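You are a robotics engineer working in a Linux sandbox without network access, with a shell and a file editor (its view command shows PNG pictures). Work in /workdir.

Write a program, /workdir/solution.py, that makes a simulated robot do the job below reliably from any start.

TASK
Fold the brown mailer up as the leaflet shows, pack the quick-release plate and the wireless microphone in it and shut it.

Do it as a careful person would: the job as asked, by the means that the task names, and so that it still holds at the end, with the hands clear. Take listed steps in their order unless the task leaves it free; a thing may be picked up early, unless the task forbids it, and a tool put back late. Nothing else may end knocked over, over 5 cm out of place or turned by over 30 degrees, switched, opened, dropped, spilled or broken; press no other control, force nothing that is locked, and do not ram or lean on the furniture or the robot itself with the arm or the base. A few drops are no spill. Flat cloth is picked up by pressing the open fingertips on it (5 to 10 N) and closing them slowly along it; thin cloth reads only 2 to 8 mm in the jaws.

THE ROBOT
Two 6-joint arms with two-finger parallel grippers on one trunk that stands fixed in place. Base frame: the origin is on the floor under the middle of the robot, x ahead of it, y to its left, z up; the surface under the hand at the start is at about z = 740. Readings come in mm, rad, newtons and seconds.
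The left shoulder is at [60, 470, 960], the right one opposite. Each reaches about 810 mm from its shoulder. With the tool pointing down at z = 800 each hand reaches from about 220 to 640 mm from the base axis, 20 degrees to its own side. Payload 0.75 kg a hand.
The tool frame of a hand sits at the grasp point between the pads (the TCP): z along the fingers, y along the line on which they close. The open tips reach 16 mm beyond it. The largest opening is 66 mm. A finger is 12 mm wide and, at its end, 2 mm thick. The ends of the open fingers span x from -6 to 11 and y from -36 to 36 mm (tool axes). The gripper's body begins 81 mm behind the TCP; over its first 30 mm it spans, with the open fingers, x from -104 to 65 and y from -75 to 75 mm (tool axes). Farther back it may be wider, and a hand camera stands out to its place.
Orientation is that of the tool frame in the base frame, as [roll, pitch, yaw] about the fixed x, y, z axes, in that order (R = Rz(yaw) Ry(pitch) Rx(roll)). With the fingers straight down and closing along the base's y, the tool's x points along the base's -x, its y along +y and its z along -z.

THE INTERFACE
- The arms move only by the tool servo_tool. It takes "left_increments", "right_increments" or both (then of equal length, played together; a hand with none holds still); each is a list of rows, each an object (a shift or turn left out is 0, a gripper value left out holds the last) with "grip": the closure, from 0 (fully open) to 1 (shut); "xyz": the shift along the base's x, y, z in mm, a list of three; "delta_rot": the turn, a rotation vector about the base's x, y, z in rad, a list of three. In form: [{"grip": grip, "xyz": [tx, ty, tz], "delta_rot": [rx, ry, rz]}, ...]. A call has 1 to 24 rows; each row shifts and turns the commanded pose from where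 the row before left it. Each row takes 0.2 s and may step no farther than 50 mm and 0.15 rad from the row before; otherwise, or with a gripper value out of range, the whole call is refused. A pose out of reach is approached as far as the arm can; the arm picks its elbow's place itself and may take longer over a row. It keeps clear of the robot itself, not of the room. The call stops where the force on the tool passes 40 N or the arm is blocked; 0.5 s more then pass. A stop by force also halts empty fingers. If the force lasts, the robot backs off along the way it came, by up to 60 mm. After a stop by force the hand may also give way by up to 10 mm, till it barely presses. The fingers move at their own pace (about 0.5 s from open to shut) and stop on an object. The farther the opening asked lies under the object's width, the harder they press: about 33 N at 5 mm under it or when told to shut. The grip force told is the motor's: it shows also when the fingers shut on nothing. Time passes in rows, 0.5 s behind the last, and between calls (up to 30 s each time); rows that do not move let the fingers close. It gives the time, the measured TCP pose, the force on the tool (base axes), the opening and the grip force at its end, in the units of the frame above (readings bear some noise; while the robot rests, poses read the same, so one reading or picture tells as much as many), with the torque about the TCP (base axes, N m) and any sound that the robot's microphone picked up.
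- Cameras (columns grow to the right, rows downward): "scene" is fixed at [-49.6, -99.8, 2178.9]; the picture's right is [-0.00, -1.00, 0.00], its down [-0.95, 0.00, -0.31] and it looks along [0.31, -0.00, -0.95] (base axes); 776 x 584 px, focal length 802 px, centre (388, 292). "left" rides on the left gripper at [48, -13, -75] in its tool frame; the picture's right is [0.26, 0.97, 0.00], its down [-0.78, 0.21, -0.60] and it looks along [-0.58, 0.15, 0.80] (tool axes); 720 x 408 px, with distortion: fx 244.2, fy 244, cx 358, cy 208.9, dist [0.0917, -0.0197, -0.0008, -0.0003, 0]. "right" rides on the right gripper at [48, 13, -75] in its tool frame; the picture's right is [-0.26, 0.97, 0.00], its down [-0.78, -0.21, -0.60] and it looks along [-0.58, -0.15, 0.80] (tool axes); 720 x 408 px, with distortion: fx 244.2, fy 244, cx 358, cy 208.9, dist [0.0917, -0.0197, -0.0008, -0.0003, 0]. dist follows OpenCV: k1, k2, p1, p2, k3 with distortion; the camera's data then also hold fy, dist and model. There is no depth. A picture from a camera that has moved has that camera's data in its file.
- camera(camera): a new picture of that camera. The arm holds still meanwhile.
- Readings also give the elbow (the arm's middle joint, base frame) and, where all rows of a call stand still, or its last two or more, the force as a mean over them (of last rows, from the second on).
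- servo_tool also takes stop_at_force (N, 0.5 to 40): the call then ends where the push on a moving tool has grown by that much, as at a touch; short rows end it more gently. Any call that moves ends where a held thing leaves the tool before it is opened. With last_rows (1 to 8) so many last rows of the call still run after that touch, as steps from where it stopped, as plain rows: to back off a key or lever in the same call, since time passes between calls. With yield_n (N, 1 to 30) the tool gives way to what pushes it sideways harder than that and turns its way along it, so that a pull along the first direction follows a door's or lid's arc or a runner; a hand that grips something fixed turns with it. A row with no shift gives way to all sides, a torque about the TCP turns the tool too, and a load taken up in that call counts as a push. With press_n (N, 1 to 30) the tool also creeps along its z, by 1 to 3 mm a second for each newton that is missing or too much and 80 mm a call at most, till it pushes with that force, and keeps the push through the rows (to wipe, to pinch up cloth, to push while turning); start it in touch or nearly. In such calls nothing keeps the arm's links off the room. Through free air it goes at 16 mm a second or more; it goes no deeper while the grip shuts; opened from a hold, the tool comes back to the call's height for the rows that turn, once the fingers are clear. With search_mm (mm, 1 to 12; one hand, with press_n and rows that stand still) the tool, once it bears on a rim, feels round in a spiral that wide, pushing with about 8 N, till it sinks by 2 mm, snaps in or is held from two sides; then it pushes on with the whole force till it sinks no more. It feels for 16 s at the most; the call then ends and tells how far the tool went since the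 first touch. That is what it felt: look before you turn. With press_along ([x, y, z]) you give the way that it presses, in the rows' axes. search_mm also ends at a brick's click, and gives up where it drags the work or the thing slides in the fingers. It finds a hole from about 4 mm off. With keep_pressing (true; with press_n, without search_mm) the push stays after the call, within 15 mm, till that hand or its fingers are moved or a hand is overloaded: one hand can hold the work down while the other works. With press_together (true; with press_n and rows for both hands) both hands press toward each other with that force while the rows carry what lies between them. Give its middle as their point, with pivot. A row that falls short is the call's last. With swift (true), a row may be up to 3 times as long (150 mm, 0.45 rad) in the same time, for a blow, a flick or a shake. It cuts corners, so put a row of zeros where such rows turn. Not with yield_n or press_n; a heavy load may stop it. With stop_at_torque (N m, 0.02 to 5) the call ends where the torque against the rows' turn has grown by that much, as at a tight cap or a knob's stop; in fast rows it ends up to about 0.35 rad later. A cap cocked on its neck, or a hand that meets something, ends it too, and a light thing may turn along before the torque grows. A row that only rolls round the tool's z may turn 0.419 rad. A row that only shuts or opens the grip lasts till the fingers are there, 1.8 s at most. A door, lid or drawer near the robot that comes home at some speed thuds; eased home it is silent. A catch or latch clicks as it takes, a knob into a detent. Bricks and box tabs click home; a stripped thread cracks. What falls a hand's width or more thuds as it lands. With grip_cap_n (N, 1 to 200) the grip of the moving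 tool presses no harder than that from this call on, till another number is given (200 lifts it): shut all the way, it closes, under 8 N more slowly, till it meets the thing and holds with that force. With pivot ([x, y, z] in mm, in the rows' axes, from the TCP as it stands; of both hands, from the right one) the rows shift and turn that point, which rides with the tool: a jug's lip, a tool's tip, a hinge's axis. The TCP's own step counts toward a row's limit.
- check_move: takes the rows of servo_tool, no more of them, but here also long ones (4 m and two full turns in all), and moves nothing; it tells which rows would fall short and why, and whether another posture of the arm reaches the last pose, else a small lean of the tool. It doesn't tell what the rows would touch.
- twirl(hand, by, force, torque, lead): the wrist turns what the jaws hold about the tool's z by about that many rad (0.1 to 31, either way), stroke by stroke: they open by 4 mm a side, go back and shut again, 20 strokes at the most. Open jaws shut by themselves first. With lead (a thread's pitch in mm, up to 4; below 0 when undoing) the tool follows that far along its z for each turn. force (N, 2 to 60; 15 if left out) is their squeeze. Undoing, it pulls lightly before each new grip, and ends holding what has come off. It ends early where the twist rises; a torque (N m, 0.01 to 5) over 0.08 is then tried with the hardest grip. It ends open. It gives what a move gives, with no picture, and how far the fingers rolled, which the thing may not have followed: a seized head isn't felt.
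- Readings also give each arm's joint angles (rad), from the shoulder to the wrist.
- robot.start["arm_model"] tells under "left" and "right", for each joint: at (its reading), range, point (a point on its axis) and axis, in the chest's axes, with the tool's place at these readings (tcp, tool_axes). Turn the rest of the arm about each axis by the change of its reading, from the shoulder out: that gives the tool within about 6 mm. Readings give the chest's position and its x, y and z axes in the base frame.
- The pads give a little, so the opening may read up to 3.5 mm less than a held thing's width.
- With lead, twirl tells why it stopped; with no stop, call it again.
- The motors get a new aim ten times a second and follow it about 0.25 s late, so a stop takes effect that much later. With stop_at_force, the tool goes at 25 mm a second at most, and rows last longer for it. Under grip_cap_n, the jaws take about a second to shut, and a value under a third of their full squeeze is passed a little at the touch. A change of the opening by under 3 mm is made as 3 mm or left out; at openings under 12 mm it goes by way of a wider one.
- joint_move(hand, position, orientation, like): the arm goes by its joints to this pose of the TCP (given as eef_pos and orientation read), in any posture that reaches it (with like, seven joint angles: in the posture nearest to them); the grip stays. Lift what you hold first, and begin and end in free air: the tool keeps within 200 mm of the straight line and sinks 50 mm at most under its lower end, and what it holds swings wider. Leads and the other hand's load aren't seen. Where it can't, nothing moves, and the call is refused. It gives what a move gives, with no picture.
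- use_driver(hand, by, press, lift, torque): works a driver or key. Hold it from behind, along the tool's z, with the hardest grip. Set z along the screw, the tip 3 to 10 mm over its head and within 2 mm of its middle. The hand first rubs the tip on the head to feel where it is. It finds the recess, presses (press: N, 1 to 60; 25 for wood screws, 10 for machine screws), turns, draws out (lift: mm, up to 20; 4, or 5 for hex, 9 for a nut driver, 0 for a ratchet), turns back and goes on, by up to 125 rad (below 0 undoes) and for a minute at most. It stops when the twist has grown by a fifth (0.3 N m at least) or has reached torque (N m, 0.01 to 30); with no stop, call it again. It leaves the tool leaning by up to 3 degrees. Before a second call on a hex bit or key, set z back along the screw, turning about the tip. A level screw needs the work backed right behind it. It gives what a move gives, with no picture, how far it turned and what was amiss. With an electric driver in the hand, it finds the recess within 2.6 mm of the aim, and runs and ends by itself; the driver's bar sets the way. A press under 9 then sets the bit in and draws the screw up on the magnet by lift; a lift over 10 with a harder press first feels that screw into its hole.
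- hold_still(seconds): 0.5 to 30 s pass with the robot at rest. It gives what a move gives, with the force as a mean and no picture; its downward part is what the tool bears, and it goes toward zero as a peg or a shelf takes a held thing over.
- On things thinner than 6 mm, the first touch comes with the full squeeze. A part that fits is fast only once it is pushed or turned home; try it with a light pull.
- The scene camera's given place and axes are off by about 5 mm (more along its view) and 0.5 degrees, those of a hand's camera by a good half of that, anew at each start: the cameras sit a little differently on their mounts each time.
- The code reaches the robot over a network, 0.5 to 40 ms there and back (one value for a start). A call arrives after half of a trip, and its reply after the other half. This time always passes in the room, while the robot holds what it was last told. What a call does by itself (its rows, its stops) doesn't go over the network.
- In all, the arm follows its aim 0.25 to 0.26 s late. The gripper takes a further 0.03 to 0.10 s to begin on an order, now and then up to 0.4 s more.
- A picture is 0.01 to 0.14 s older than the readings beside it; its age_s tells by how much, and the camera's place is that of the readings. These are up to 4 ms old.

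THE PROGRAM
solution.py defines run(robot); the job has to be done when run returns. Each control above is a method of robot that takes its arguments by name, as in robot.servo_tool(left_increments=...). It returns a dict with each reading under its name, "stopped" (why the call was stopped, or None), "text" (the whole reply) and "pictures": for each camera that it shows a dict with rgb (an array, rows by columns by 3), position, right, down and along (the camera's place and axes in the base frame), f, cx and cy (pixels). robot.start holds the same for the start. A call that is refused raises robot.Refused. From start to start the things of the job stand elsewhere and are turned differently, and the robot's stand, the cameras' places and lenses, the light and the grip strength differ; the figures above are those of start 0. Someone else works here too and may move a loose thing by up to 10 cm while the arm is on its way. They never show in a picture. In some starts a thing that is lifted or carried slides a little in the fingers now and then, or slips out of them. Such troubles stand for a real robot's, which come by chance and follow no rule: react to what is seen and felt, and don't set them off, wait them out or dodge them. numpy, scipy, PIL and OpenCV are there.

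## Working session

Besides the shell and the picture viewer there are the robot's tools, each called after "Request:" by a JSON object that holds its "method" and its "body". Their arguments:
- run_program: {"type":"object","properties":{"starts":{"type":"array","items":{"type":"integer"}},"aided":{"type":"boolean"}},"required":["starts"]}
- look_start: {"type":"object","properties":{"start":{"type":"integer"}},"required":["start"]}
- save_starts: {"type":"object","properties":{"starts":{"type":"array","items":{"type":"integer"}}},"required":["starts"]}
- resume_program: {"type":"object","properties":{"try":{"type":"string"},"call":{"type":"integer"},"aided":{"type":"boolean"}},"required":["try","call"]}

Start 0 reads:
time: 0.0
left_eef_pos: [346.6, 70.8, 999.7]
left_orientation: [3.131, -0.005, -3.141]
left_ft_force: [-0.2, 0.2, 0.0]
left_wrist_torque: [0.03, -0.02, -0.02]
left_width: 66.0
left_finger_force: 0.0
left_joint angles: [0.948, 0.489, 0.0, 1.072, 0.0, 1.592, 0.946]
left_elbow: [173.0, 312.9, 1197.0]
right_eef_pos: [357.8, -294.0, 1020.0]
right_orientation: [-3.134, -0.008, 3.141]
right_ft_force: [0.6, -0.9, -0.5]
right_wrist_torque: [-0.01, -0.02, 0.01]
right_width: 66.0
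right_finger_force: 0.2
right_joint angles: [0.534, -0.026, 0.0, 1.737, 0.0, 1.443, 0.532]
right_elbow: [103.9, -444.0, 1261.0]
chest position: [-0.1, 0.1, 960.1]
chest axes: [[1.0, -0.0004, 0.0], [0.0004, 1.0, 0.0], [0.0, 0.0, 1.0]]
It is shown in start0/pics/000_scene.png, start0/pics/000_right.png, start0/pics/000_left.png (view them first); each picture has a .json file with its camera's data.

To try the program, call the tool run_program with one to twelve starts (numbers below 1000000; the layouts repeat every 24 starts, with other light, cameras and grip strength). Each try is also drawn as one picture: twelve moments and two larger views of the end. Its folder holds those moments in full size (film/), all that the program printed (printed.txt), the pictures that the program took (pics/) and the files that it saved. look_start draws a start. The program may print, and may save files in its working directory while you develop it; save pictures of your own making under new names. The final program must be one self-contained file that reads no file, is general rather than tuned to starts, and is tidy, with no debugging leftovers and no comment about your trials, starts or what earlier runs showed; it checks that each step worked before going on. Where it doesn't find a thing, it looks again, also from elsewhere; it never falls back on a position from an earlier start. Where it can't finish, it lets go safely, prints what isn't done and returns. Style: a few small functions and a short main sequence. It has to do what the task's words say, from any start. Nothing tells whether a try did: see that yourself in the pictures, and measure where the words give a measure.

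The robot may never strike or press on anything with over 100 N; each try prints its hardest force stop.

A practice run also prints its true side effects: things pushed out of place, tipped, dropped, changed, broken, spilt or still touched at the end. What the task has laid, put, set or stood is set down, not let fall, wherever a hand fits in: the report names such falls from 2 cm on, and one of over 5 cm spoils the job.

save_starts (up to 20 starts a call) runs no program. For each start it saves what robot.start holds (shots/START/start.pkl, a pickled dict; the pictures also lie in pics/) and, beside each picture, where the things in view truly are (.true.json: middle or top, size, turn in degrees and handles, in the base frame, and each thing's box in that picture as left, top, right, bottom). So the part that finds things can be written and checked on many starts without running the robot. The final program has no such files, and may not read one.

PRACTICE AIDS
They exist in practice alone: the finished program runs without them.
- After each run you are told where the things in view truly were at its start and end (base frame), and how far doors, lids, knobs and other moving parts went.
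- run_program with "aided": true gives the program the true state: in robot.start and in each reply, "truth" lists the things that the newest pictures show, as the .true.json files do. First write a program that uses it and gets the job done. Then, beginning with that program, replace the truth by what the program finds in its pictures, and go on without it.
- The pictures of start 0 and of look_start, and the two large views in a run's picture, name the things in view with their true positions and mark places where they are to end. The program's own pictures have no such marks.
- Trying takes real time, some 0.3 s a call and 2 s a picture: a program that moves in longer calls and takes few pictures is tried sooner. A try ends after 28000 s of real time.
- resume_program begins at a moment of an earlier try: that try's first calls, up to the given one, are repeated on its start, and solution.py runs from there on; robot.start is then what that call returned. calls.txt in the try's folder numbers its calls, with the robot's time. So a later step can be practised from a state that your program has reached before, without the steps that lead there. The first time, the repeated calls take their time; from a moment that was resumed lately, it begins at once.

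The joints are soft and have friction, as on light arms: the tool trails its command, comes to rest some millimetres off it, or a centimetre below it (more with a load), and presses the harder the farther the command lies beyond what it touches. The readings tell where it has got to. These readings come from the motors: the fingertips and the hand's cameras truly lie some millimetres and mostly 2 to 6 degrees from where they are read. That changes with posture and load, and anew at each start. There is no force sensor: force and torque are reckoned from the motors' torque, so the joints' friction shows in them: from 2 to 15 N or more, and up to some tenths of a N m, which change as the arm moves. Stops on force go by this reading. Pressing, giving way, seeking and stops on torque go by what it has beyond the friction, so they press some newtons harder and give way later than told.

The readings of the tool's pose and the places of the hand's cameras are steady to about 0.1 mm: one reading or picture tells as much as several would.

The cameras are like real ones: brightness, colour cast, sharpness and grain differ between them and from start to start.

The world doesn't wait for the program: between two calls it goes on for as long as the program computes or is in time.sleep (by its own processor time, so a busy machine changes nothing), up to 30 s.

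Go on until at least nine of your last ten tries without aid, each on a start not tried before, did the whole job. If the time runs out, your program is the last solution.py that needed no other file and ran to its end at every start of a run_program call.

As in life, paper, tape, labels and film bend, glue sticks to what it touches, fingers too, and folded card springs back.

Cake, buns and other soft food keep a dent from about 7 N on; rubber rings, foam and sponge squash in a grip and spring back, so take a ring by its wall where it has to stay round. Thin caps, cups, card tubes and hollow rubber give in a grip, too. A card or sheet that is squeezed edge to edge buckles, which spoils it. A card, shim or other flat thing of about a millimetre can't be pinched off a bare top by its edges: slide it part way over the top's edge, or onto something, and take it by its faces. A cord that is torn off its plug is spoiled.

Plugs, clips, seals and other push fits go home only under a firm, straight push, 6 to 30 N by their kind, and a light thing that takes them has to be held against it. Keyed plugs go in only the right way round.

```bash
cd /workdir; ls -laR . | head -50; for f in start0/pics/*.json; do echo $f; cat $f; echo; done; nproc; free -g; python3 -V; pip list 2>/dev/null | head -50
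```

```text
.:
total 16
drwxr-xr-x  4 agent agent 4096 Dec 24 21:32 .
drwxr-xr-x 22 root  root  4096 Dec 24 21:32 ..
drwxr-xr-x  2 agent agent 4096 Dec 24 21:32 pics
drwxr-xr-x  3 agent agent 4096 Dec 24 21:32 start0

./pics:
total 8
drwxr-xr-x 2 agent agent 4096 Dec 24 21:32 .
drwxr-xr-x 4 agent agent 4096 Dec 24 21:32 ..

./start0:
total 12
drwxr-xr-x 3 agent agent 4096 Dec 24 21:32 .
drwxr-xr-x 4 agent agent 4096 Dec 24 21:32 ..
drwxr-xr-x 2 agent agent 4096 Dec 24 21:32 pics

./start0/pics:
total 1528
drwxr-xr-x 2 agent agent   4096 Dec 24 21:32 .
drwxr-xr-x 3 agent agent   4096 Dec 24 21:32 ..
-rw-r--r-- 1 agent agent    273 Jan  1  1970 000_left.json
-rw-r--r-- 1 agent agent 394510 Jan  1  1970 000_left.png
-rw-r--r-- 1 agent agent    278 Jan  1  1970 000_right.json
-rw-r--r-- 1 agent agent 403006 Jan  1  1970 000_right.png
-rw-r--r-- 1 agent agent    194 Jan  1  1970 000_scene.json
-rw-r--r-- 1 agent agent 739005 Jan  1  1970 000_scene.png
start0/pics/000_left.json
{"position": [299.1, 57.8, 1075.3], "right": [-0.2559, 0.9666, 0.0115], "down": [0.78, 0.1995, 0.5932], "along": [0.5712, 0.1607, -0.8049], "f": 244.2, "cx": 358.0, "cy": 208.9, "fy": 244.0, "dist": [0.0917, -0.0197, -0.0008, -0.0003, 0], "model": "radial", "age_s": 0.035}
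start0/pics/000_right.json
{"position": [309.8, -281.4, 1094.7], "right": [0.255, 0.9669, -0.0083], "down": [0.7821, -0.2012, 0.5898], "along": [0.5686, -0.1569, -0.8075], "f": 244.2, "cx": 358.0, "cy": 208.9, "fy": 244.0, "dist": [0.0917, -0.0197, -0.0008, -0.0003, 0], "model": "radial", "age_s": 0.033}
start0/pics/000_scene.json
{"position": [-49.6, -99.8, 2178.9], "right": [-0.0003, -1.0, 0.0], "down": [-0.9495, 0.0003, -0.3139], "along": [0.3139, -0.0001, -0.9495], "f": 802.3, "cx": 388.0, "cy": 292.0, "age_s": 0.039}
2
               total        used        free      shared  buff/cache   available
Mem:               3           0           3           0           0           3
Swap:              0           0           0
Python 3.13.15
```

View /workdir/start0/pics/000_scene.png

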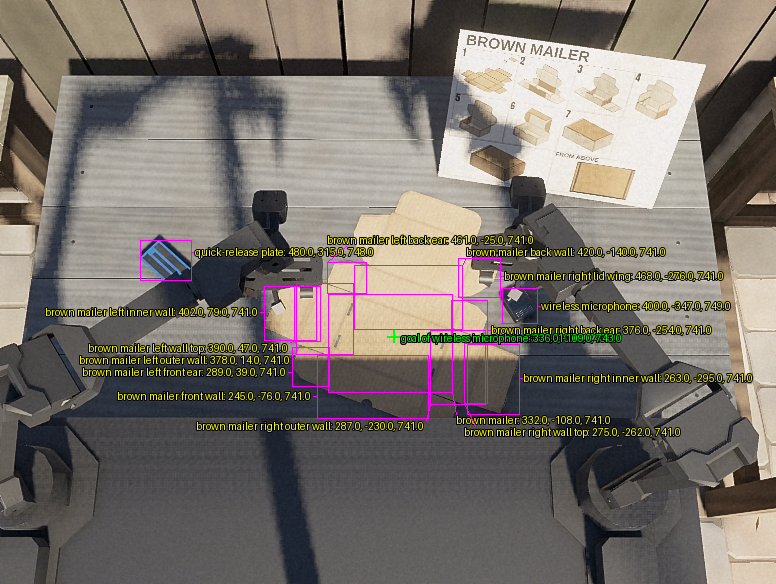

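View /workdir/start0/pics/000_right.png

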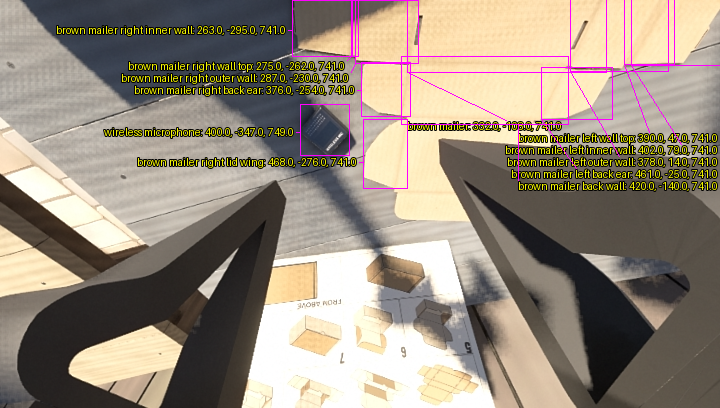

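View /workdir/start0/pics/000_left.png

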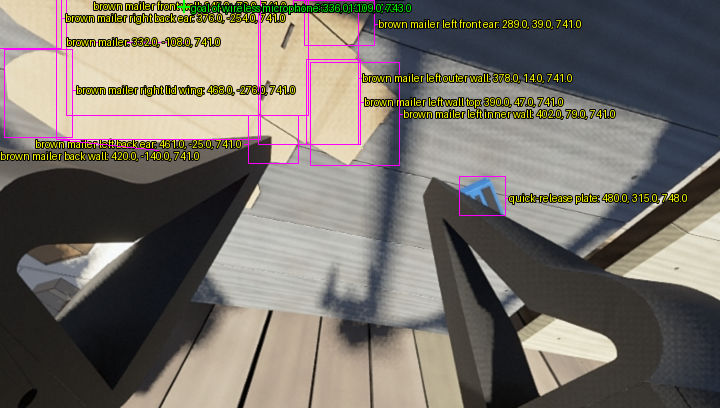

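Request:
{"method": "save_starts", "body": {"starts": [0,1,2,3,4,5,6,7,8,9,10,11]}}

```text
shots/0: start.pkl, pics/000_scene.true.json, pics/000_right.true.json, pics/000_left.true.json
shots/1: start.pkl, pics/000_scene.true.json, pics/000_right.true.json, pics/000_left.true.json
shots/2: start.pkl, pics/000_scene.true.json, pics/000_right.true.json, pics/000_left.true.json
shots/3: start.pkl, pics/000_scene.true.json, pics/000_right.true.json, pics/000_left.true.json
shots/4: start.pkl, pics/000_scene.true.json, pics/000_right.true.json, pics/000_left.true.json
shots/5: start.pkl, pics/000_scene.true.json, pics/000_right.true.json, pics/000_left.true.json
shots/6: start.pkl, pics/000_scene.true.json, pics/000_right.true.json, pics/000_left.true.json
shots/7: start.pkl, pics/000_scene.true.json, pics/000_right.true.json, pics/000_left.true.json
shots/8: start.pkl, pics/000_scene.true.json, pics/000_right.true.json, pics/000_left.true.json
shots/9: start.pkl, pics/000_scene.true.json, pics/000_right.true.json, pics/000_left.true.json
shots/10: start.pkl, pics/000_scene.true.json, pics/000_right.true.json, pics/000_left.true.json
shots/11: start.pkl, pics/000_scene.true.json, pics/000_right.true.json, pics/000_left.true.json
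```

```bash
cd /workdir; ls -R shots | head -40; python3 -c "
import numpy, scipy, cv2, PIL; print(numpy.__version__, scipy.__version__, cv2.__version__, PIL.__version__)
import importlib
for m in ['matplotlib','mujoco','torch','sklearn','skimage','numba']:
    try:
        importlib.import_module(m); print(m,'ok')
    except Exception as e: print(m,'no')
"; which gcc g++ cc clang
```

```text
shots:
0
1
10
11
2
3
4
5
6
7
8
9

shots/0:
pics
start.pkl

shots/0/pics:
000_left.json
000_left.png
000_left.true.json
000_right.json
000_right.png
000_right.true.json
000_scene.json
000_scene.png
000_scene.true.json

shots/1:
pics
start.pkl

shots/1/pics:
000_left.json
000_left.png
000_left.true.json
000_right.json
000_right.png
000_right.true.json
2.3.5 1.16.1 4.12.0 12.3.0
matplotlib no
mujoco ok
torch no
sklearn no
skimage no
numba nowhich: no gcc in (/usr/local/sbin:/usr/local/bin:/usr/sbin:/usr/bin:/sbin:/bin)
which: no g++ in (/usr/local/sbin:/usr/local/bin:/usr/sbin:/usr/bin:/sbin:/bin)
which: no cc in (/usr/local/sbin:/usr/local/bin:/usr/sbin:/usr/bin:/sbin:/bin)
which: no clang in (/usr/local/sbin:/usr/local/bin:/usr/sbin:/usr/bin:/sbin:/bin)
```

```bash
cd /workdir; cat shots/0/pics/000_scene.true.json; echo; python3 -c "
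import pickle, pprint
d=pickle.load(open('shots/0/start.pkl','rb'))
for k,v in d.items():
    if k=='pictures':
        for c,p in v.items(): print(c,{a:(b if a!='rgb' else b.shape) for a,b in p.items()})
    else: print(k, ':'); pprint.pprint(v, width=160)
"
```

```text
{"time_s": 0.0, "things": [{"name": "brown mailer", "centre": [332.0, -108.0, 741.0], "size": [196.0, 123.0, 3.0], "yaw": -110.0, "tilt": 0, "foot_top_z": [740.0, 743.0], "box": [328, 294, 452, 392]}, {"name": "quick-release plate", "centre": [480.0, 315.0, 748.0], "size": [50.0, 90.0, 17.0], "yaw": 138.0, "tilt": 0, "foot_top_z": [740.0, 756.0], "box": [140, 240, 191, 280]}, {"name": "brown mailer inside", "top": [336.0, -109.0, 743.0], "size": [152.0, 96.0], "yaw": -110.0}, {"name": "wireless microphone", "centre": [400.0, -347.0, 749.0], "size": [46.0, 50.0, 18.0], "yaw": 119.0, "tilt": 0, "foot_top_z": [740.0, 758.0], "box": [502, 288, 537, 323]}, {"name": "brown mailer left wall top", "centre": [390.0, 47.0, 741.0], "moves": "turns", "axis": [0.94, -0.35, 0.0], "pivot": [388.0, 43.0, 741.0], "now": 0.0, "shut_open": [90.0, 0.0], "box": [294, 286, 320, 341]}, {"name": "brown mailer left inner wall", "centre": [402.0, 79.0, 741.0], "handles": [[410.0, 101.0, 741.0]], "moves": "turns", "axis": [0.94, -0.35, 0.0], "pivot": [391.0, 50.0, 741.0], "now": 0.0, "shut_open": [90.0, 0.0], "box": [264, 286, 316, 340]}, {"name": "brown mailer left outer wall", "centre": [378.0, 14.0, 741.0], "moves": "turns", "axis": [0.94, -0.35, 0.0], "pivot": [367.0, -16.0, 741.0], "now": 0.0, "shut_open": [90.0, 0.0], "box": [296, 283, 353, 354]}, {"name": "brown mailer left front ear", "centre": [289.0, 39.0, 741.0], "handles": [[300.0, 58.0, 741.0]], "moves": "turns", "axis": [0.94, -0.35, 0.0], "pivot": [277.0, 14.0, 741.0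], "now": -0.0, "shut_open": [90.0, 0.0], "box": [292, 347, 329, 386]}, {"name": "brown mailer right back ear", "centre": [376.0, -254.0, 741.0], "handles": [[364.0, -274.0, 741.0]], "moves": "turns", "axis": [-0.94, 0.35, 0.0], "pivot": [387.0, -229.0, 741.0], "now": 0.0, "shut_open": [90.0, 0.0], "box": [451, 300, 487, 337]}, {"name": "brown mailer right wall top", "centre": [275.0, -262.0, 741.0], "moves": "turns", "axis": [-0.94, 0.35, 0.0], "pivot": [276.0, -259.0, 741.0], "now": 0.0, "shut_open": [90.0, 0.0], "box": [464, 343, 487, 403]}, {"name": "brown mailer right inner wall", "centre": [263.0, -295.0, 741.0], "handles": [[255.0, -316.0, 741.0]], "moves": "turns", "axis": [-0.94, 0.35, 0.0], "pivot": [274.0, -265.0, 741.0], "now": 0.0, "shut_open": [90.0, 0.0], "box": [467, 344, 519, 414]}, {"name": "brown mailer right outer wall", "centre": [287.0, -230.0, 741.0], "moves": "turns", "axis": [-0.94, 0.35, 0.0], "pivot": [298.0, -200.0, 741.0], "now": 0.0, "shut_open": [90.0, 0.0], "box": [430, 330, 485, 404]}, {"name": "brown mailer left back ear", "centre": [461.0, -25.0, 741.0], "handles": [[465.0, -3.0, 741.0]], "moves": "turns", "axis": [0.94, -0.35, 0.0], "pivot": [453.0, -51.0, 741.0], "now": 0.0, "shut_open": [90.0, 0.0], "box": [327, 262, 366, 293]}, {"name": "brown mailer right lid wing", "centre": [468.0, -276.0, 741.0], "handles": [[472.0, -301.0, 741.0]], "moves": "turns", "axis": [-0.94, 0.35, 0.0], "pivot": [473.0, -253.0, 741.0], "now": 0.0, "shut_open": [90.0, 0.0], "box": [458, 258, 500, 297]}, {"name": "brown mailer front wall", "centre": [245.0, -76.0, 741.0], "moves": "turns", "axis": [0.35, 0.94, 0.0], "pivot": [275.0, -86.0, 741.0], "now": 0.0, "shut_open": [90.0, 0.0], "box": [317, 355, 428, 418]}, {"name": "brown mailer back wall", "centre":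 [420.0, -140.0, 741.0], "moves": "turns", "axis": [-0.35, -0.94, 0.0], "pivot": [390.0, -129.0, 741.0], "now": -0.0, "shut_open": [90.0, 0.0], "box": [354, 265, 462, 329]}]}
stopped :
None
text :
('time: 0.0\n'
 'left_eef_pos: [346.6, 70.8, 999.7]\n'
 'left_orientation: [3.131, -0.005, -3.141]\n'
 'left_ft_force: [-0.2, 0.2, 0.0]\n'
 'left_wrist_torque: [0.03, -0.02, -0.02]\n'
 'left_width: 66.0\n'
 'left_finger_force: 0.0\n'
 'left_joint angles: [0.948, 0.489, 0.0, 1.072, 0.0, 1.592, 0.946]\n'
 'left_elbow: [173.0, 312.9, 1197.0]\n'
 'right_eef_pos: [357.8, -294.0, 1020.0]\n'
 'right_orientation: [-3.134, -0.008, 3.141]\n'
 'right_ft_force: [0.6, -0.9, -0.5]\n'
 'right_wrist_torque: [-0.01, -0.02, 0.01]\n'
 'right_width: 66.0\n'
 'right_finger_force: 0.2\n'
 'right_joint angles: [0.534, -0.026, 0.0, 1.737, 0.0, 1.443, 0.532]\n'
 'right_elbow: [103.9, -444.0, 1261.0]\n'
 'chest position: [-0.1, 0.1, 960.1]\n'
 'chest axes: [[1.0, -0.0004, 0.0], [0.0004, 1.0, 0.0], [0.0, 0.0, 1.0]]')
time :
0.0
left_eef_pos :
[346.6, 70.8, 999.7]
left_orientation :
[3.131, -0.005, -3.141]
left_ft_force :
[-0.2, 0.2, 0.0]
left_wrist_torque :
[0.03, -0.02, -0.02]
left_width :
66.0
left_finger_force :
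0.0
left_joint angles :
[0.948, 0.489, 0.0, 1.072, 0.0, 1.592, 0.946]
left_elbow :
[173.0, 312.9, 1197.0]
right_eef_pos :
[357.8, -294.0, 1020.0]
right_orientation :
[-3.134, -0.008, 3.141]
right_ft_force :
[0.6, -0.9, -0.5]
right_wrist_torque :
[-0.01, -0.02, 0.01]
right_width :
66.0
right_finger_force :
0.2
right_joint angles :
[0.534, -0.026, 0.0, 1.737, 0.0, 1.443, 0.532]
right_elbow :
[103.9, -444.0, 1261.0]
chest position :
[-0.1, 0.1, 960.1]
chest axes :
[[1.0, -0.0004, 0.0], [0.0004, 1.0, 0.0], [0.0, 0.0, 1.0]]
scene {'position': array([ -49.6,  -99.8, 2178.9]), 'right': array([-3.e-04, -1.e+00,  0.e+00]), 'down': array([-9.495e-01,  3.000e-04, -3.139e-01]), 'along': array([ 3.139e-01, -1.000e-04, -9.495e-01]), 'f': 802.3, 'cx': 388.0, 'cy': 292.0, 'age_s': 0.039, 'rgb': (584, 776, 3)}
right {'position': array([ 309.8, -281.4, 1094.7]), 'right': array([ 0.255 ,  0.9669, -0.0083]), 'down': array([ 0.7821, -0.2012,  0.5898]), 'along': array([ 0.5686, -0.1569, -0.8075]), 'f': 244.2, 'cx': 358.0, 'cy': 208.9, 'fy': 244.0, 'dist': array([ 0.0917, -0.0197, -0.0008, -0.0003,  0.    ]), 'model': 'radial', 'age_s': 0.033, 'rgb': (408, 720, 3)}
left {'position': array([ 299.1,   57.8, 1075.3]), 'right': array([-0.2559,  0.9666,  0.0115]), 'down': array([0.78  , 0.1995, 0.5932]), 'along': array([ 0.5712,  0.1607, -0.8049]), 'f': 244.2, 'cx': 358.0, 'cy': 208.9, 'fy': 244.0, 'dist': array([ 0.0917, -0.0197, -0.0008, -0.0003,  0.    ]), 'model': 'radial', 'age_s': 0.035, 'rgb': (408, 720, 3)}
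arm_model :
{'left': {'at': [0.94789, 0.48956, 0.0, 1.0725, 0.0, 1.59139, 0.94684],
          'axis': [[0.0, 0.0, -1.0],
                   [0.8122, 0.5833, 0.0],
                   [0.0, 0.0, 0.0],
                   [0.8122, 0.5833, 0.0],
                   [-0.5833, 0.8122, -0.0088],
                   [0.8122, 0.5833, 0.0001],
                   [0.0069, -0.0096, 0.9999]],
          'point': [[60.0, 470.0, -48.1],
                    [60.0, 470.0, 0.0],
                    [60.0, 470.0, 0.0],
                    [172.9, 312.7, 236.8],
                    [289.6, 150.3, 238.5],
                    [347.9, 69.1, 239.4],
                    [347.2, 70.1, 134.7]],
          'range': [[-3.05433, 3.05433], [-1.81514, 1.22173], [0.0, 0.0], [0.03491, 3.10669], [-3.05433, 3.05433], [-1.8326, 2.19911], [-3.05433, 3.05433]],
          'slides': [False, False, False, False, False, False, False],
          'tcp': [346.6, 71.0, 39.7],
          'tool_axes': [[-1.0, 0.0004, 0.0061], [0.0004, 1.0, 0.0096], [-0.0061, 0.0096, -0.9999]]},
 'right': {'at': [0.53459, -0.0267, 0.0, 1.73713, -0.00052, 1.44339, 0.53302],
           'axis': [[0.0, 0.0, 1.0],
                    [-0.5094, 0.8605, 0.0],
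                    [0.0, 0.0, 0.0],
                    [-0.5094, 0.8605, 0.0],
                    [0.8521, 0.5045, -0.1391],
                    [-0.5095, 0.8605, -0.0005],
                    [-0.0102, -0.0066, -0.9999]],
           'point': [[60.0, -470.0, -48.0],
                     [60.0, -470.0, 0.0],
                     [60.0, -470.0, 0.0],
                     [104.3, -443.8, 301.5],
                     [274.7, -342.9, 273.7],
                     [360.0, -292.4, 259.7],
                     [358.9, -293.1, 155.0]],
           'range': [[-3.05433, 3.05433], [-1.81514, 1.22173], [0.0, 0.0], [0.03491, 3.10669], [-3.05433, 3.05433], [-1.8326, 2.19911], [-3.05433, 3.05433]],
           'slides': [False, False, False, False, False, False, False],
           'tcp': [358.0, -293.7, 60.0],
           'tool_axes': [[-1.0, -0.0007, 0.0094], [-0.0008, 1.0, -0.0066], [-0.0094, -0.0066, -0.9999]]}}
```

```bash
cd /workdir; mkdir -p v; python3 -c "
from PIL import Image
ims=[Image.open(f'shots/{i}/pics/000_scene.png') for i in range(12)]
for k in range(3):
    W=Image.new('RGB',(776*2,584*2))
    for j in range(4): W.paste(ims[4*k+j],((j%2)*776,(j//2)*584))
    W.save(f'v/scenes{k}.png')
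im=ims[0].crop((420,15,720,225)).resize((1500,1050),Image.LANCZOS); im.save('v/leaf.png')
"
```

```text
(no output)
```

View /workdir/v/scenes0.png

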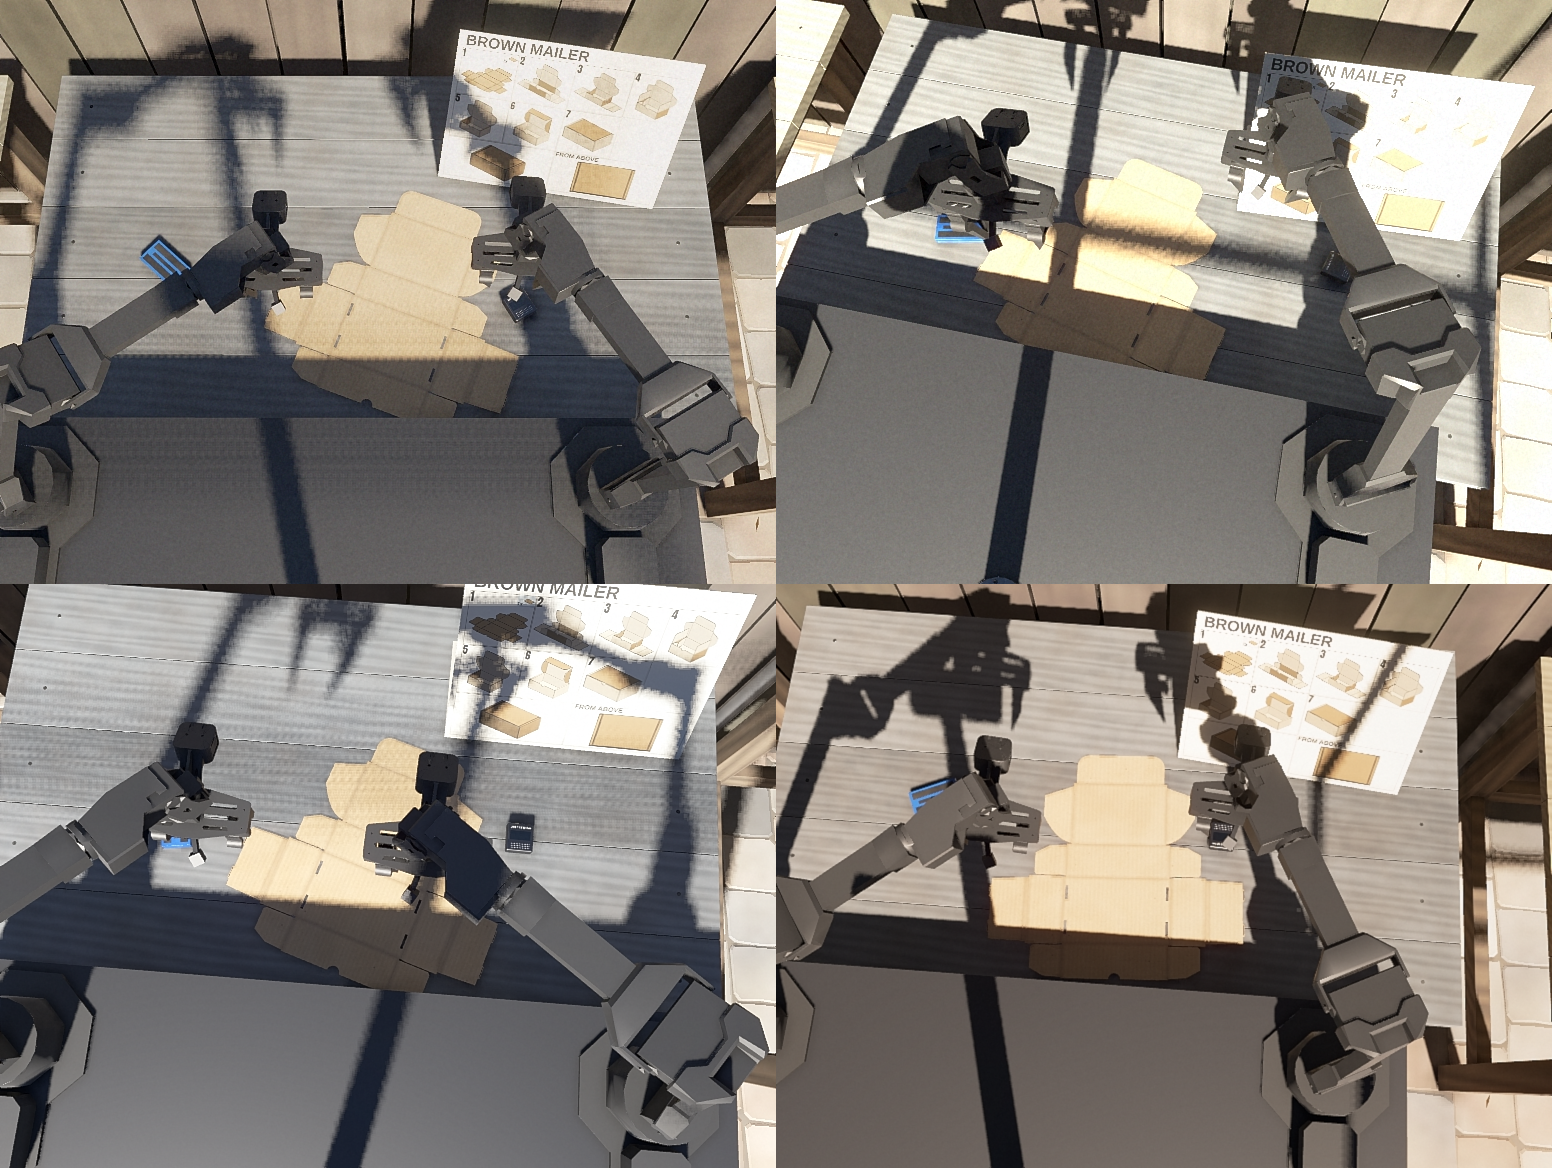

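View /workdir/v/leaf.png

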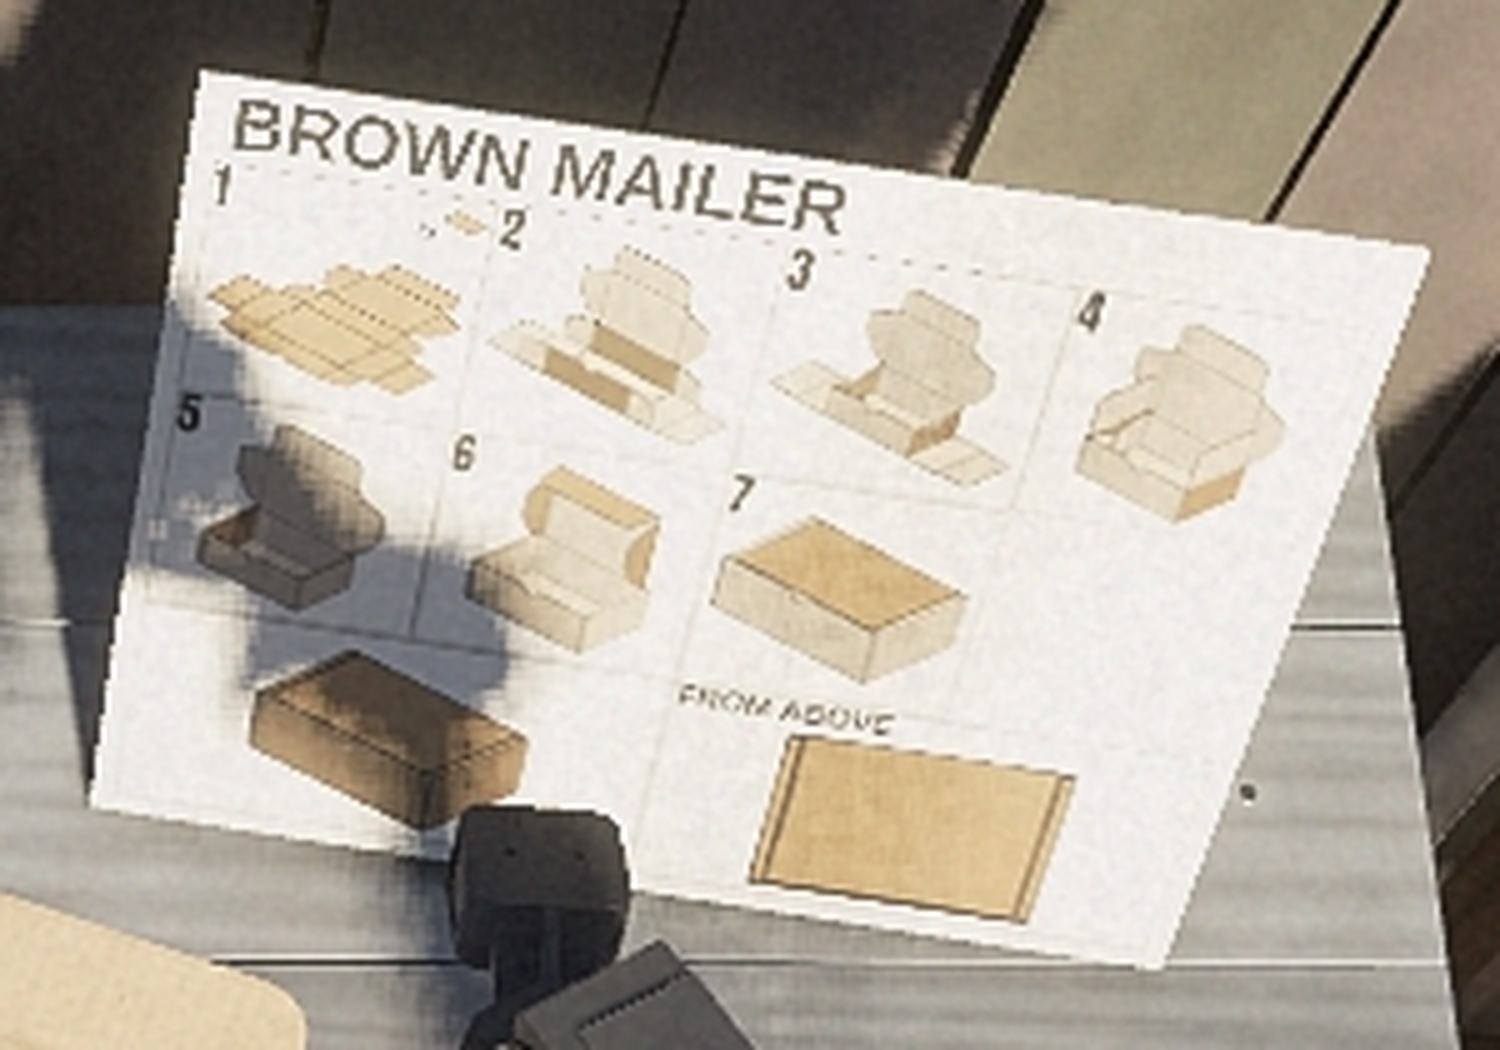

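View /workdir/v/scenes1.png

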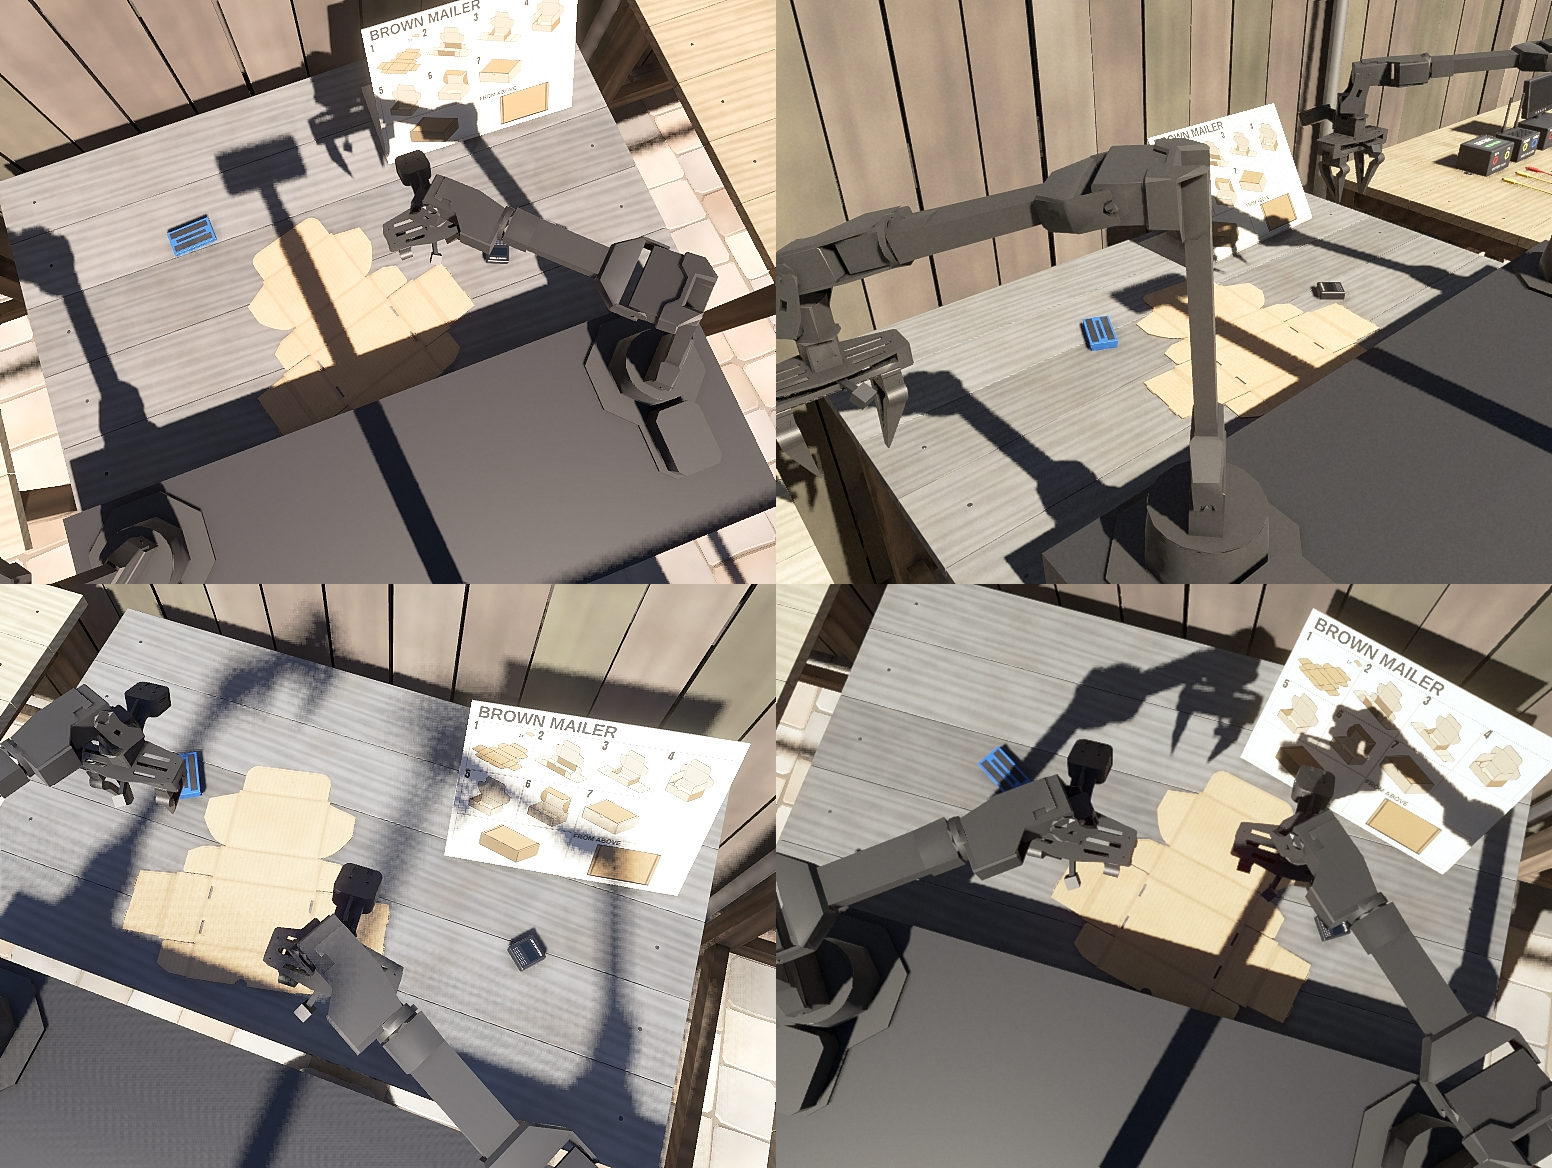

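Request:
{"method": "save_starts", "body": {"starts": [12,13,14,15,16,17,18,19,20,21,22,23]}}

```text
shots/12: start.pkl, pics/000_scene.true.json, pics/000_right.true.json, pics/000_left.true.json
shots/13: start.pkl, pics/000_scene.true.json, pics/000_right.true.json, pics/000_left.true.json
shots/14: start.pkl, pics/000_scene.true.json, pics/000_right.true.json, pics/000_left.true.json
shots/15: start.pkl, pics/000_scene.true.json, pics/000_right.true.json, pics/000_left.true.json
shots/16: start.pkl, pics/000_scene.true.json, pics/000_right.true.json, pics/000_left.true.json
shots/17: start.pkl, pics/000_scene.true.json, pics/000_right.true.json, pics/000_left.true.json
shots/18: start.pkl, pics/000_scene.true.json, pics/000_right.true.json, pics/000_left.true.json
shots/19: start.pkl, pics/000_scene.true.json, pics/000_right.true.json, pics/000_left.true.json
shots/20: start.pkl, pics/000_scene.true.json, pics/000_right.true.json, pics/000_left.true.json
shots/21: start.pkl, pics/000_scene.true.json, pics/000_right.true.json, pics/000_left.true.json
shots/22: start.pkl, pics/000_scene.true.json, pics/000_right.true.json, pics/000_left.true.json
shots/23: start.pkl, pics/000_scene.true.json, pics/000_right.true.json, pics/000_left.true.json
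```

```bash
cd /workdir; cat > tr.py <<'E'
import json,glob,pickle,numpy as np
def truth(i):
    T={}
    for f in glob.glob(f'shots/{i}/pics/*.true.json'):
        for t in json.load(open(f))['things']: T[t['name']]=t
    return T
if __name__=='__main__':
  for i in range(24):
    try: d=pickle.load(open(f'shots/{i}/start.pkl','rb'))
    except: continue
    T=truth(i)
    print(i,[(n[:9],T[n]['centre'],T[n]['size'],T[n]['yaw']) for n in ['brown mailer','quick-release plate','wireless microphone'] if n in T], [n for n in T if 'mailer' not in n and n not in ('quick-release plate','wireless microphone')])
E
python3 tr.py
```

```text
0 [('brown mai', [332.0, -108.0, 741.0], [196.0, 123.0, 3.0], -110.0), ('quick-rel', [480.0, 315.0, 748.0], [50.0, 90.0, 17.0], 138.0), ('wireless ', [400.0, -347.0, 749.0], [46.0, 50.0, 18.0], 119.0)] []
1 [('brown mai', [294.0, -19.0, 741.0], [196.0, 123.0, 3.0], -104.0), ('quick-rel', [388.0, 267.0, 748.0], [50.0, 90.0, 17.0], -168.0), ('wireless ', [448.0, -438.0, 749.0], [46.0, 50.0, 18.0], 165.0)] ['leaflet']
2 [('brown mai', [321.0, -17.0, 741.0], [196.0, 123.0, 3.0], -107.0), ('quick-rel', [441.0, 317.0, 748.0], [50.0, 90.0, 17.0], -82.0), ('wireless ', [457.0, -281.0, 749.0], [46.0, 50.0, 18.0], 89.0)] []
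3 [('brown mai', [323.0, -104.0, 741.0], [196.0, 123.0, 3.0], -87.0), ('quick-rel', [510.0, 250.0, 748.0], [50.0, 90.0, 17.0], -156.0), ('wireless ', [474.0, -288.0, 749.0], [46.0, 50.0, 18.0], -93.0)] []
4 [('brown mai', [281.0, -4.0, 741.0], [196.0, 123.0, 3.0], -73.0), ('quick-rel', [632.0, 256.0, 748.0], [50.0, 90.0, 17.0], 3.0), ('wireless ', [381.0, -326.0, 749.0], [46.0, 50.0, 18.0], -113.0)] ['folded teal t-shirt']
5 [('brown mai', [357.0, 32.0, 741.0], [196.0, 123.0, 3.0], -96.0), ('quick-rel', [603.0, 224.0, 748.0], [50.0, 90.0, 17.0], 65.0), ('wireless ', [421.0, -226.0, 749.0], [46.0, 50.0, 18.0], 139.0)] ['folded teal t-shirt']
6 [('brown mai', [397.0, 168.0, 741.0], [196.0, 123.0, 3.0], -79.0), ('quick-rel', [612.0, 410.0, 748.0], [50.0, 90.0, 17.0], 121.0), ('wireless ', [491.0, -298.0, 749.0], [46.0, 50.0, 18.0], 47.0)] []
7 [('brown mai', [300.0, -24.0, 741.0], [196.0, 123.0, 3.0], -102.0), ('quick-rel', [489.0, 365.0, 748.0], [50.0, 90.0, 17.0], -31.0), ('wireless ', [382.0, -278.0, 749.0], [46.0, 50.0, 18.0], 32.0)] []
8 [('brown mai', [442.0, -37.0, 741.0], [196.0, 123.0, 3.0], 134.0), ('quick-rel', [502.0, 281.0, 748.0], [50.0, 90.0, 17.0], 161.0), ('wireless ', [451.0, -497.0, 749.0], [46.0, 50.0, 18.0], -141.0)] []
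9 [('brown mai', [364.0, -14.0, 741.0], [196.0, 123.0, 3.0], -54.0), ('quick-rel', [484.0, 354.0, 748.0], [50.0, 90.0, 17.0], -145.0), ('wireless ', [557.0, -250.0, 749.0], [46.0, 50.0, 18.0], -14.0)] []
10 [('brown mai', [388.0, 63.0, 741.0], [196.0, 123.0, 3.0], 155.0), ('quick-rel', [549.0, 282.0, 748.0], [50.0, 90.0, 17.0], -150.0), ('wireless ', [430.0, -253.0, 749.0], [46.0, 50.0, 18.0], -131.0)] []
11 [('brown mai', [341.0, -64.0, 741.0], [196.0, 123.0, 3.0], -73.0), ('quick-rel', [533.0, 253.0, 748.0], [50.0, 90.0, 17.0], -167.0), ('wireless ', [552.0, -287.0, 749.0], [46.0, 50.0, 18.0], -95.0)] []
12 [('brown mai', [286.0, 16.0, 741.0], [196.0, 123.0, 3.0], -82.0), ('quick-rel', [406.0, 306.0, 748.0], [50.0, 90.0, 17.0], 59.0), ('wireless ', [340.0, -258.0, 749.0], [46.0, 50.0, 18.0], 23.0)] []
13 [('brown mai', [287.0, -17.0, 741.0], [196.0, 123.0, 3.0], -85.0), ('quick-rel', [507.0, 217.0, 748.0], [50.0, 90.0, 17.0], 1.0), ('wireless ', [451.0, -298.0, 749.0], [46.0, 50.0, 18.0], 132.0)] []
14 [('brown mai', [396.0, -49.0, 741.0], [196.0, 123.0, 3.0], 56.0), ('quick-rel', [394.0, 257.0, 748.0], [50.0, 90.0, 17.0], 61.0), ('wireless ', [299.0, -385.0, 749.0], [46.0, 50.0, 18.0], -87.0)] []
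15 [('brown mai', [337.0, 22.0, 741.0], [196.0, 123.0, 3.0], 162.0), ('quick-rel', [407.0, 220.0, 748.0], [50.0, 90.0, 17.0], -65.0), ('wireless ', [481.0, -379.0, 749.0], [46.0, 50.0, 18.0], -29.0)] []
16 [('brown mai', [349.0, 15.0, 741.0], [196.0, 123.0, 3.0], -63.0), ('quick-rel', [568.0, 307.0, 748.0], [50.0, 90.0, 17.0], -68.0), ('wireless ', [546.0, -235.0, 749.0], [46.0, 50.0, 18.0], -74.0)] []
17 [('brown mai', [365.0, -16.0, 741.0], [196.0, 123.0, 3.0], -59.0), ('quick-rel', [634.0, 241.0, 748.0], [50.0, 90.0, 17.0], -171.0), ('wireless ', [284.0, -228.0, 749.0], [46.0, 50.0, 18.0], -3.0)] []
18 [('brown mai', [362.0, -87.0, 741.0], [196.0, 123.0, 3.0], -71.0), ('quick-rel', [555.0, 177.0, 748.0], [50.0, 90.0, 17.0], -87.0), ('wireless ', [568.0, -228.0, 749.0], [46.0, 50.0, 18.0], 86.0)] []
19 [('brown mai', [411.0, -49.0, 741.0], [196.0, 123.0, 3.0], 138.0), ('quick-rel', [476.0, 329.0, 748.0], [50.0, 90.0, 17.0], 112.0), ('wireless ', [407.0, -409.0, 749.0], [46.0, 50.0, 18.0], 137.0)] ['leaflet']
20 [('brown mai', [373.0, -49.0, 741.0], [196.0, 123.0, 3.0], 161.0), ('quick-rel', [310.0, 246.0, 748.0], [50.0, 90.0, 17.0], -78.0), ('wireless ', [484.0, -358.0, 749.0], [46.0, 50.0, 18.0], 75.0)] []
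21 [('brown mai', [321.0, -18.0, 741.0], [196.0, 123.0, 3.0], -61.0), ('quick-rel', [570.0, 232.0, 748.0], [50.0, 90.0, 17.0], 66.0), ('wireless ', [286.0, -317.0, 749.0], [46.0, 50.0, 18.0], -12.0)] ['leaflet']
22 [('brown mai', [367.0, -24.0, 741.0], [196.0, 123.0, 3.0], -161.0), ('quick-rel', [423.0, 269.0, 748.0], [50.0, 90.0, 17.0], -108.0), ('wireless ', [400.0, -438.0, 749.0], [46.0, 50.0, 18.0], -165.0)] []
23 [('brown mai', [345.0, -53.0, 741.0], [196.0, 123.0, 3.0], -77.0), ('quick-rel', [568.0, 167.0, 748.0], [50.0, 90.0, 17.0], 88.0), ('wireless ', [495.0, -396.0, 749.0], [46.0, 50.0, 18.0], 46.0)] []
```

```bash
cd /workdir; python3 -c "
from PIL import Image, ImageDraw
ims=[Image.open(f'shots/{i}/pics/000_scene.png') for i in range(24)]
for k in range(2):
    W=Image.new('RGB',(500*4,376*2))
    for j in range(8):
        i=8+8*k+j
        im=ims[i].resize((500,376),Image.LANCZOS); ImageDraw.Draw(im).text((5,5),str(i),fill=(255,0,0),font_size=24)
        W.paste(im,((j%4)*500,(j//4)*376))
    W.save(f'v/scenesb{k}.png')
import pickle,numpy as np
for i in range(24):
    d=pickle.load(open(f'shots/{i}/start.pkl','rb'))
    s=d['pictures']['scene']
    print(i,s['position'],s['along'].round(2),s['f'],s['rgb'].shape,'dist' in s,d['left_eef_pos'],d['right_eef_pos'],d['chest position'],d['chest axes'][0], d['pictures']['left']['f'])
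"
```

```text
0 [ -49.6  -99.8 2178.9] [ 0.31 -0.   -0.95] 802.3 (584, 776, 3) False [346.6, 70.8, 999.7] [357.8, -294.0, 1020.0] [-0.1, 0.1, 960.1] [1.0, -0.0004, 0.0] 244.2
1 [ -11.6 -210.7 1821.4] [ 0.31  0.06 -0.95] 620.2 (584, 776, 3) False [284.2, 60.3, 1056.0] [457.5, -271.9, 975.4] [0.0, -0.1, 960.1] [1.0, -0.0004, 0.0] 244.2
2 [ 145.8  -78.6 1860.6] [ 0.2   0.02 -0.98] 662.2 (584, 776, 3) False [370.5, 193.6, 967.9] [334.8, -114.5, 1014.9] [-0.1, -0.0, 960.1] [1.0, -0.0004, 0.0] 244.2
3 [  27.2 -197.  2175. ] [ 0.25  0.02 -0.97] 802.3 (584, 776, 3) False [348.8, 63.0, 1037.6] [402.2, -284.7, 1020.5] [0.0, -0.0, 960.0] [1.0, -0.0004, 0.0] 244.2
4 [ 100.1    8.3 2030.6] [ 0.21 -0.08 -0.98] 644.7 (584, 776, 3) False [336.8, 705.0, 1017.8] [385.5, -160.9, 986.3] [0.0, -0.1, 960.0] [1.0, 0.0, 0.0] 244.2
5 [-297.5  836.1 1446.7] [ 0.66 -0.56 -0.49] 688.3 (584, 776, 3) False [314.1, 727.1, 970.5] [379.1, -175.6, 994.2] [-0.1, 0.0, 960.0] [1.0, -0.0004, 0.0] 244.2
6 [ 138.1 -182.3 1840.5] [ 0.34  0.13 -0.93] 656.0 (584, 776, 3) False [450.1, 303.9, 1003.2] [282.8, -64.9, 1051.5] [-0.1, -0.0, 960.1] [1.0, -0.0004, 0.0] 244.2
7 [ 169.   -32.9 1821.5] [ 0.19  0.06 -0.98] 619.6 (584, 776, 3) False [330.7, 126.4, 1018.0] [394.9, -137.3, 966.6] [-0.1, 0.3, 960.0] [1.0, 0.0, 0.0] 244.2
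8 [ -88.4  -75.9 2155.8] [ 0.38 -0.04 -0.92] 802.3 (584, 776, 3) False [331.8, 124.0, 1003.5] [356.6, -218.9, 1024.0] [0.1, -0.1, 960.1] [1.0, -0.0004, 0.0] 244.2
9 [ 179.5 -166.4 1931.2] [ 0.21  0.09 -0.97] 678.7 (584, 776, 3) False [321.8, 147.8, 1035.6] [332.7, -708.1, 985.4] [-0.1, 0.1, 960.1] [1.0, 0.0, 0.0] 244.2
10 [ 140.6 -362.  1825.1] [ 0.34  0.23 -0.91] 658.3 (584, 776, 3) False [324.8, 141.9, 1046.3] [339.2, -100.2, 1021.0] [-0.2, 0.0, 959.9] [1.0, -0.0004, 0.0] 244.2
11 [ 241.1 -985.6 1565.5] [ 0.22  0.77 -0.6 ] 783.6 (584, 776, 3) False [331.4, 125.7, 1035.5] [297.9, -743.5, 1002.7] [0.1, 0.1, 960.2] [1.0, -0.0004, 0.0] 244.2
12 [ 1.5000e+00 -9.9900e+01  1.8548e+03] [ 0.32  0.02 -0.95] 664.2 (584, 776, 3) False [318.6, 155.8, 1070.0] [264.3, -119.2, 1069.7] [0.0, -0.1, 960.1] [1.0, -0.0004, 0.0] 244.2
13 [ 244.5 -115.8 1825.2] [ 0.11  0.02 -0.99] 673.1 (584, 776, 3) False [384.7, 163.6, 967.9] [358.4, -216.2, 1069.8] [0.1, 0.1, 959.9] [1.0, -0.0004, 0.0] 244.2
14 [   35.4 -1346.5  1419.2] [ 0.28  0.85 -0.45] 802.3 (584, 776, 3) False [348.8, 59.7, 988.6] [358.4, -215.8, 1067.2] [-0.0, -0.0, 960.1] [1.0, -0.0004, 0.0] 244.2
15 [ -33.7 -369.3 2132.5] [ 0.31  0.16 -0.94] 802.3 (584, 776, 3) False [333.0, 120.4, 1038.2] [368.4, -197.3, 970.4] [-0.1, -0.0, 960.1] [1.0, -0.0004, 0.0] 244.2
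16 [  57.3 -371.8 1911.4] [ 0.38  0.27 -0.89] 802.3 (584, 776, 3) False [387.9, 155.7, 979.1] [416.8, -766.8, 990.5] [-0.1, 0.0, 960.2] [1.0, -0.0004, 0.0] 244.2
17 [ -94.2   -5.2 2133.5] [ 0.37 -0.03 -0.93] 802.3 (584, 776, 3) False [331.2, 125.3, 1025.2] [273.7, -95.7, 1057.5] [-0.0, 0.1, 960.0] [1.0, -0.0004, 0.0] 244.2
18 [ 202.  -333.8 1801.4] [ 0.29  0.11 -0.95] 771.6 (584, 776, 3) False [348.9, 61.5, 1005.2] [352.5, -225.6, 1057.6] [0.0, 0.0, 960.0] [1.0, -0.0004, 0.0] 244.2
19 [ 187.7  -96.5 1879.4] [ 0.2   0.01 -0.98] 657.4 (584, 776, 3) False [283.8, 59.7, 1049.7] [468.3, -327.8, 988.1] [-0.1, 0.0, 959.9] [1.0, 0.0, 0.0] 244.2
20 [ -67.9 -120.1 2171.8] [ 0.31 -0.   -0.95] 802.3 (584, 776, 3) False [395.0, 136.5, 971.7] [366.9, -199.8, 986.2] [-0.1, -0.1, 960.0] [1.0, -0.0004, 0.0] 244.2
21 [ 114.  -183.  1956.1] [ 0.22  0.05 -0.97] 704.3 (584, 776, 3) False [345.4, 697.1, 1062.4] [361.4, -209.9, 972.6] [0.1, 0.1, 960.0] [1.0, -0.0004, 0.0] 244.2
22 [   9.6 -149.5 2182.9] [ 0.27  0.02 -0.96] 802.3 (584, 776, 3) False [343.1, 86.8, 1016.1] [312.0, -167.4, 1048.2] [-0.0, 0.2, 959.8] [1.0, -0.0004, 0.0] 244.2
23 [ 167.5 -915.5 1374.9] [ 0.31  0.79 -0.53] 694.0 (584, 776, 3) False [337.3, 108.2, 1020.0] [335.7, -249.7, 1030.7] [-0.2, -0.0, 960.0] [1.0, 0.0, 0.0] 244.2
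```

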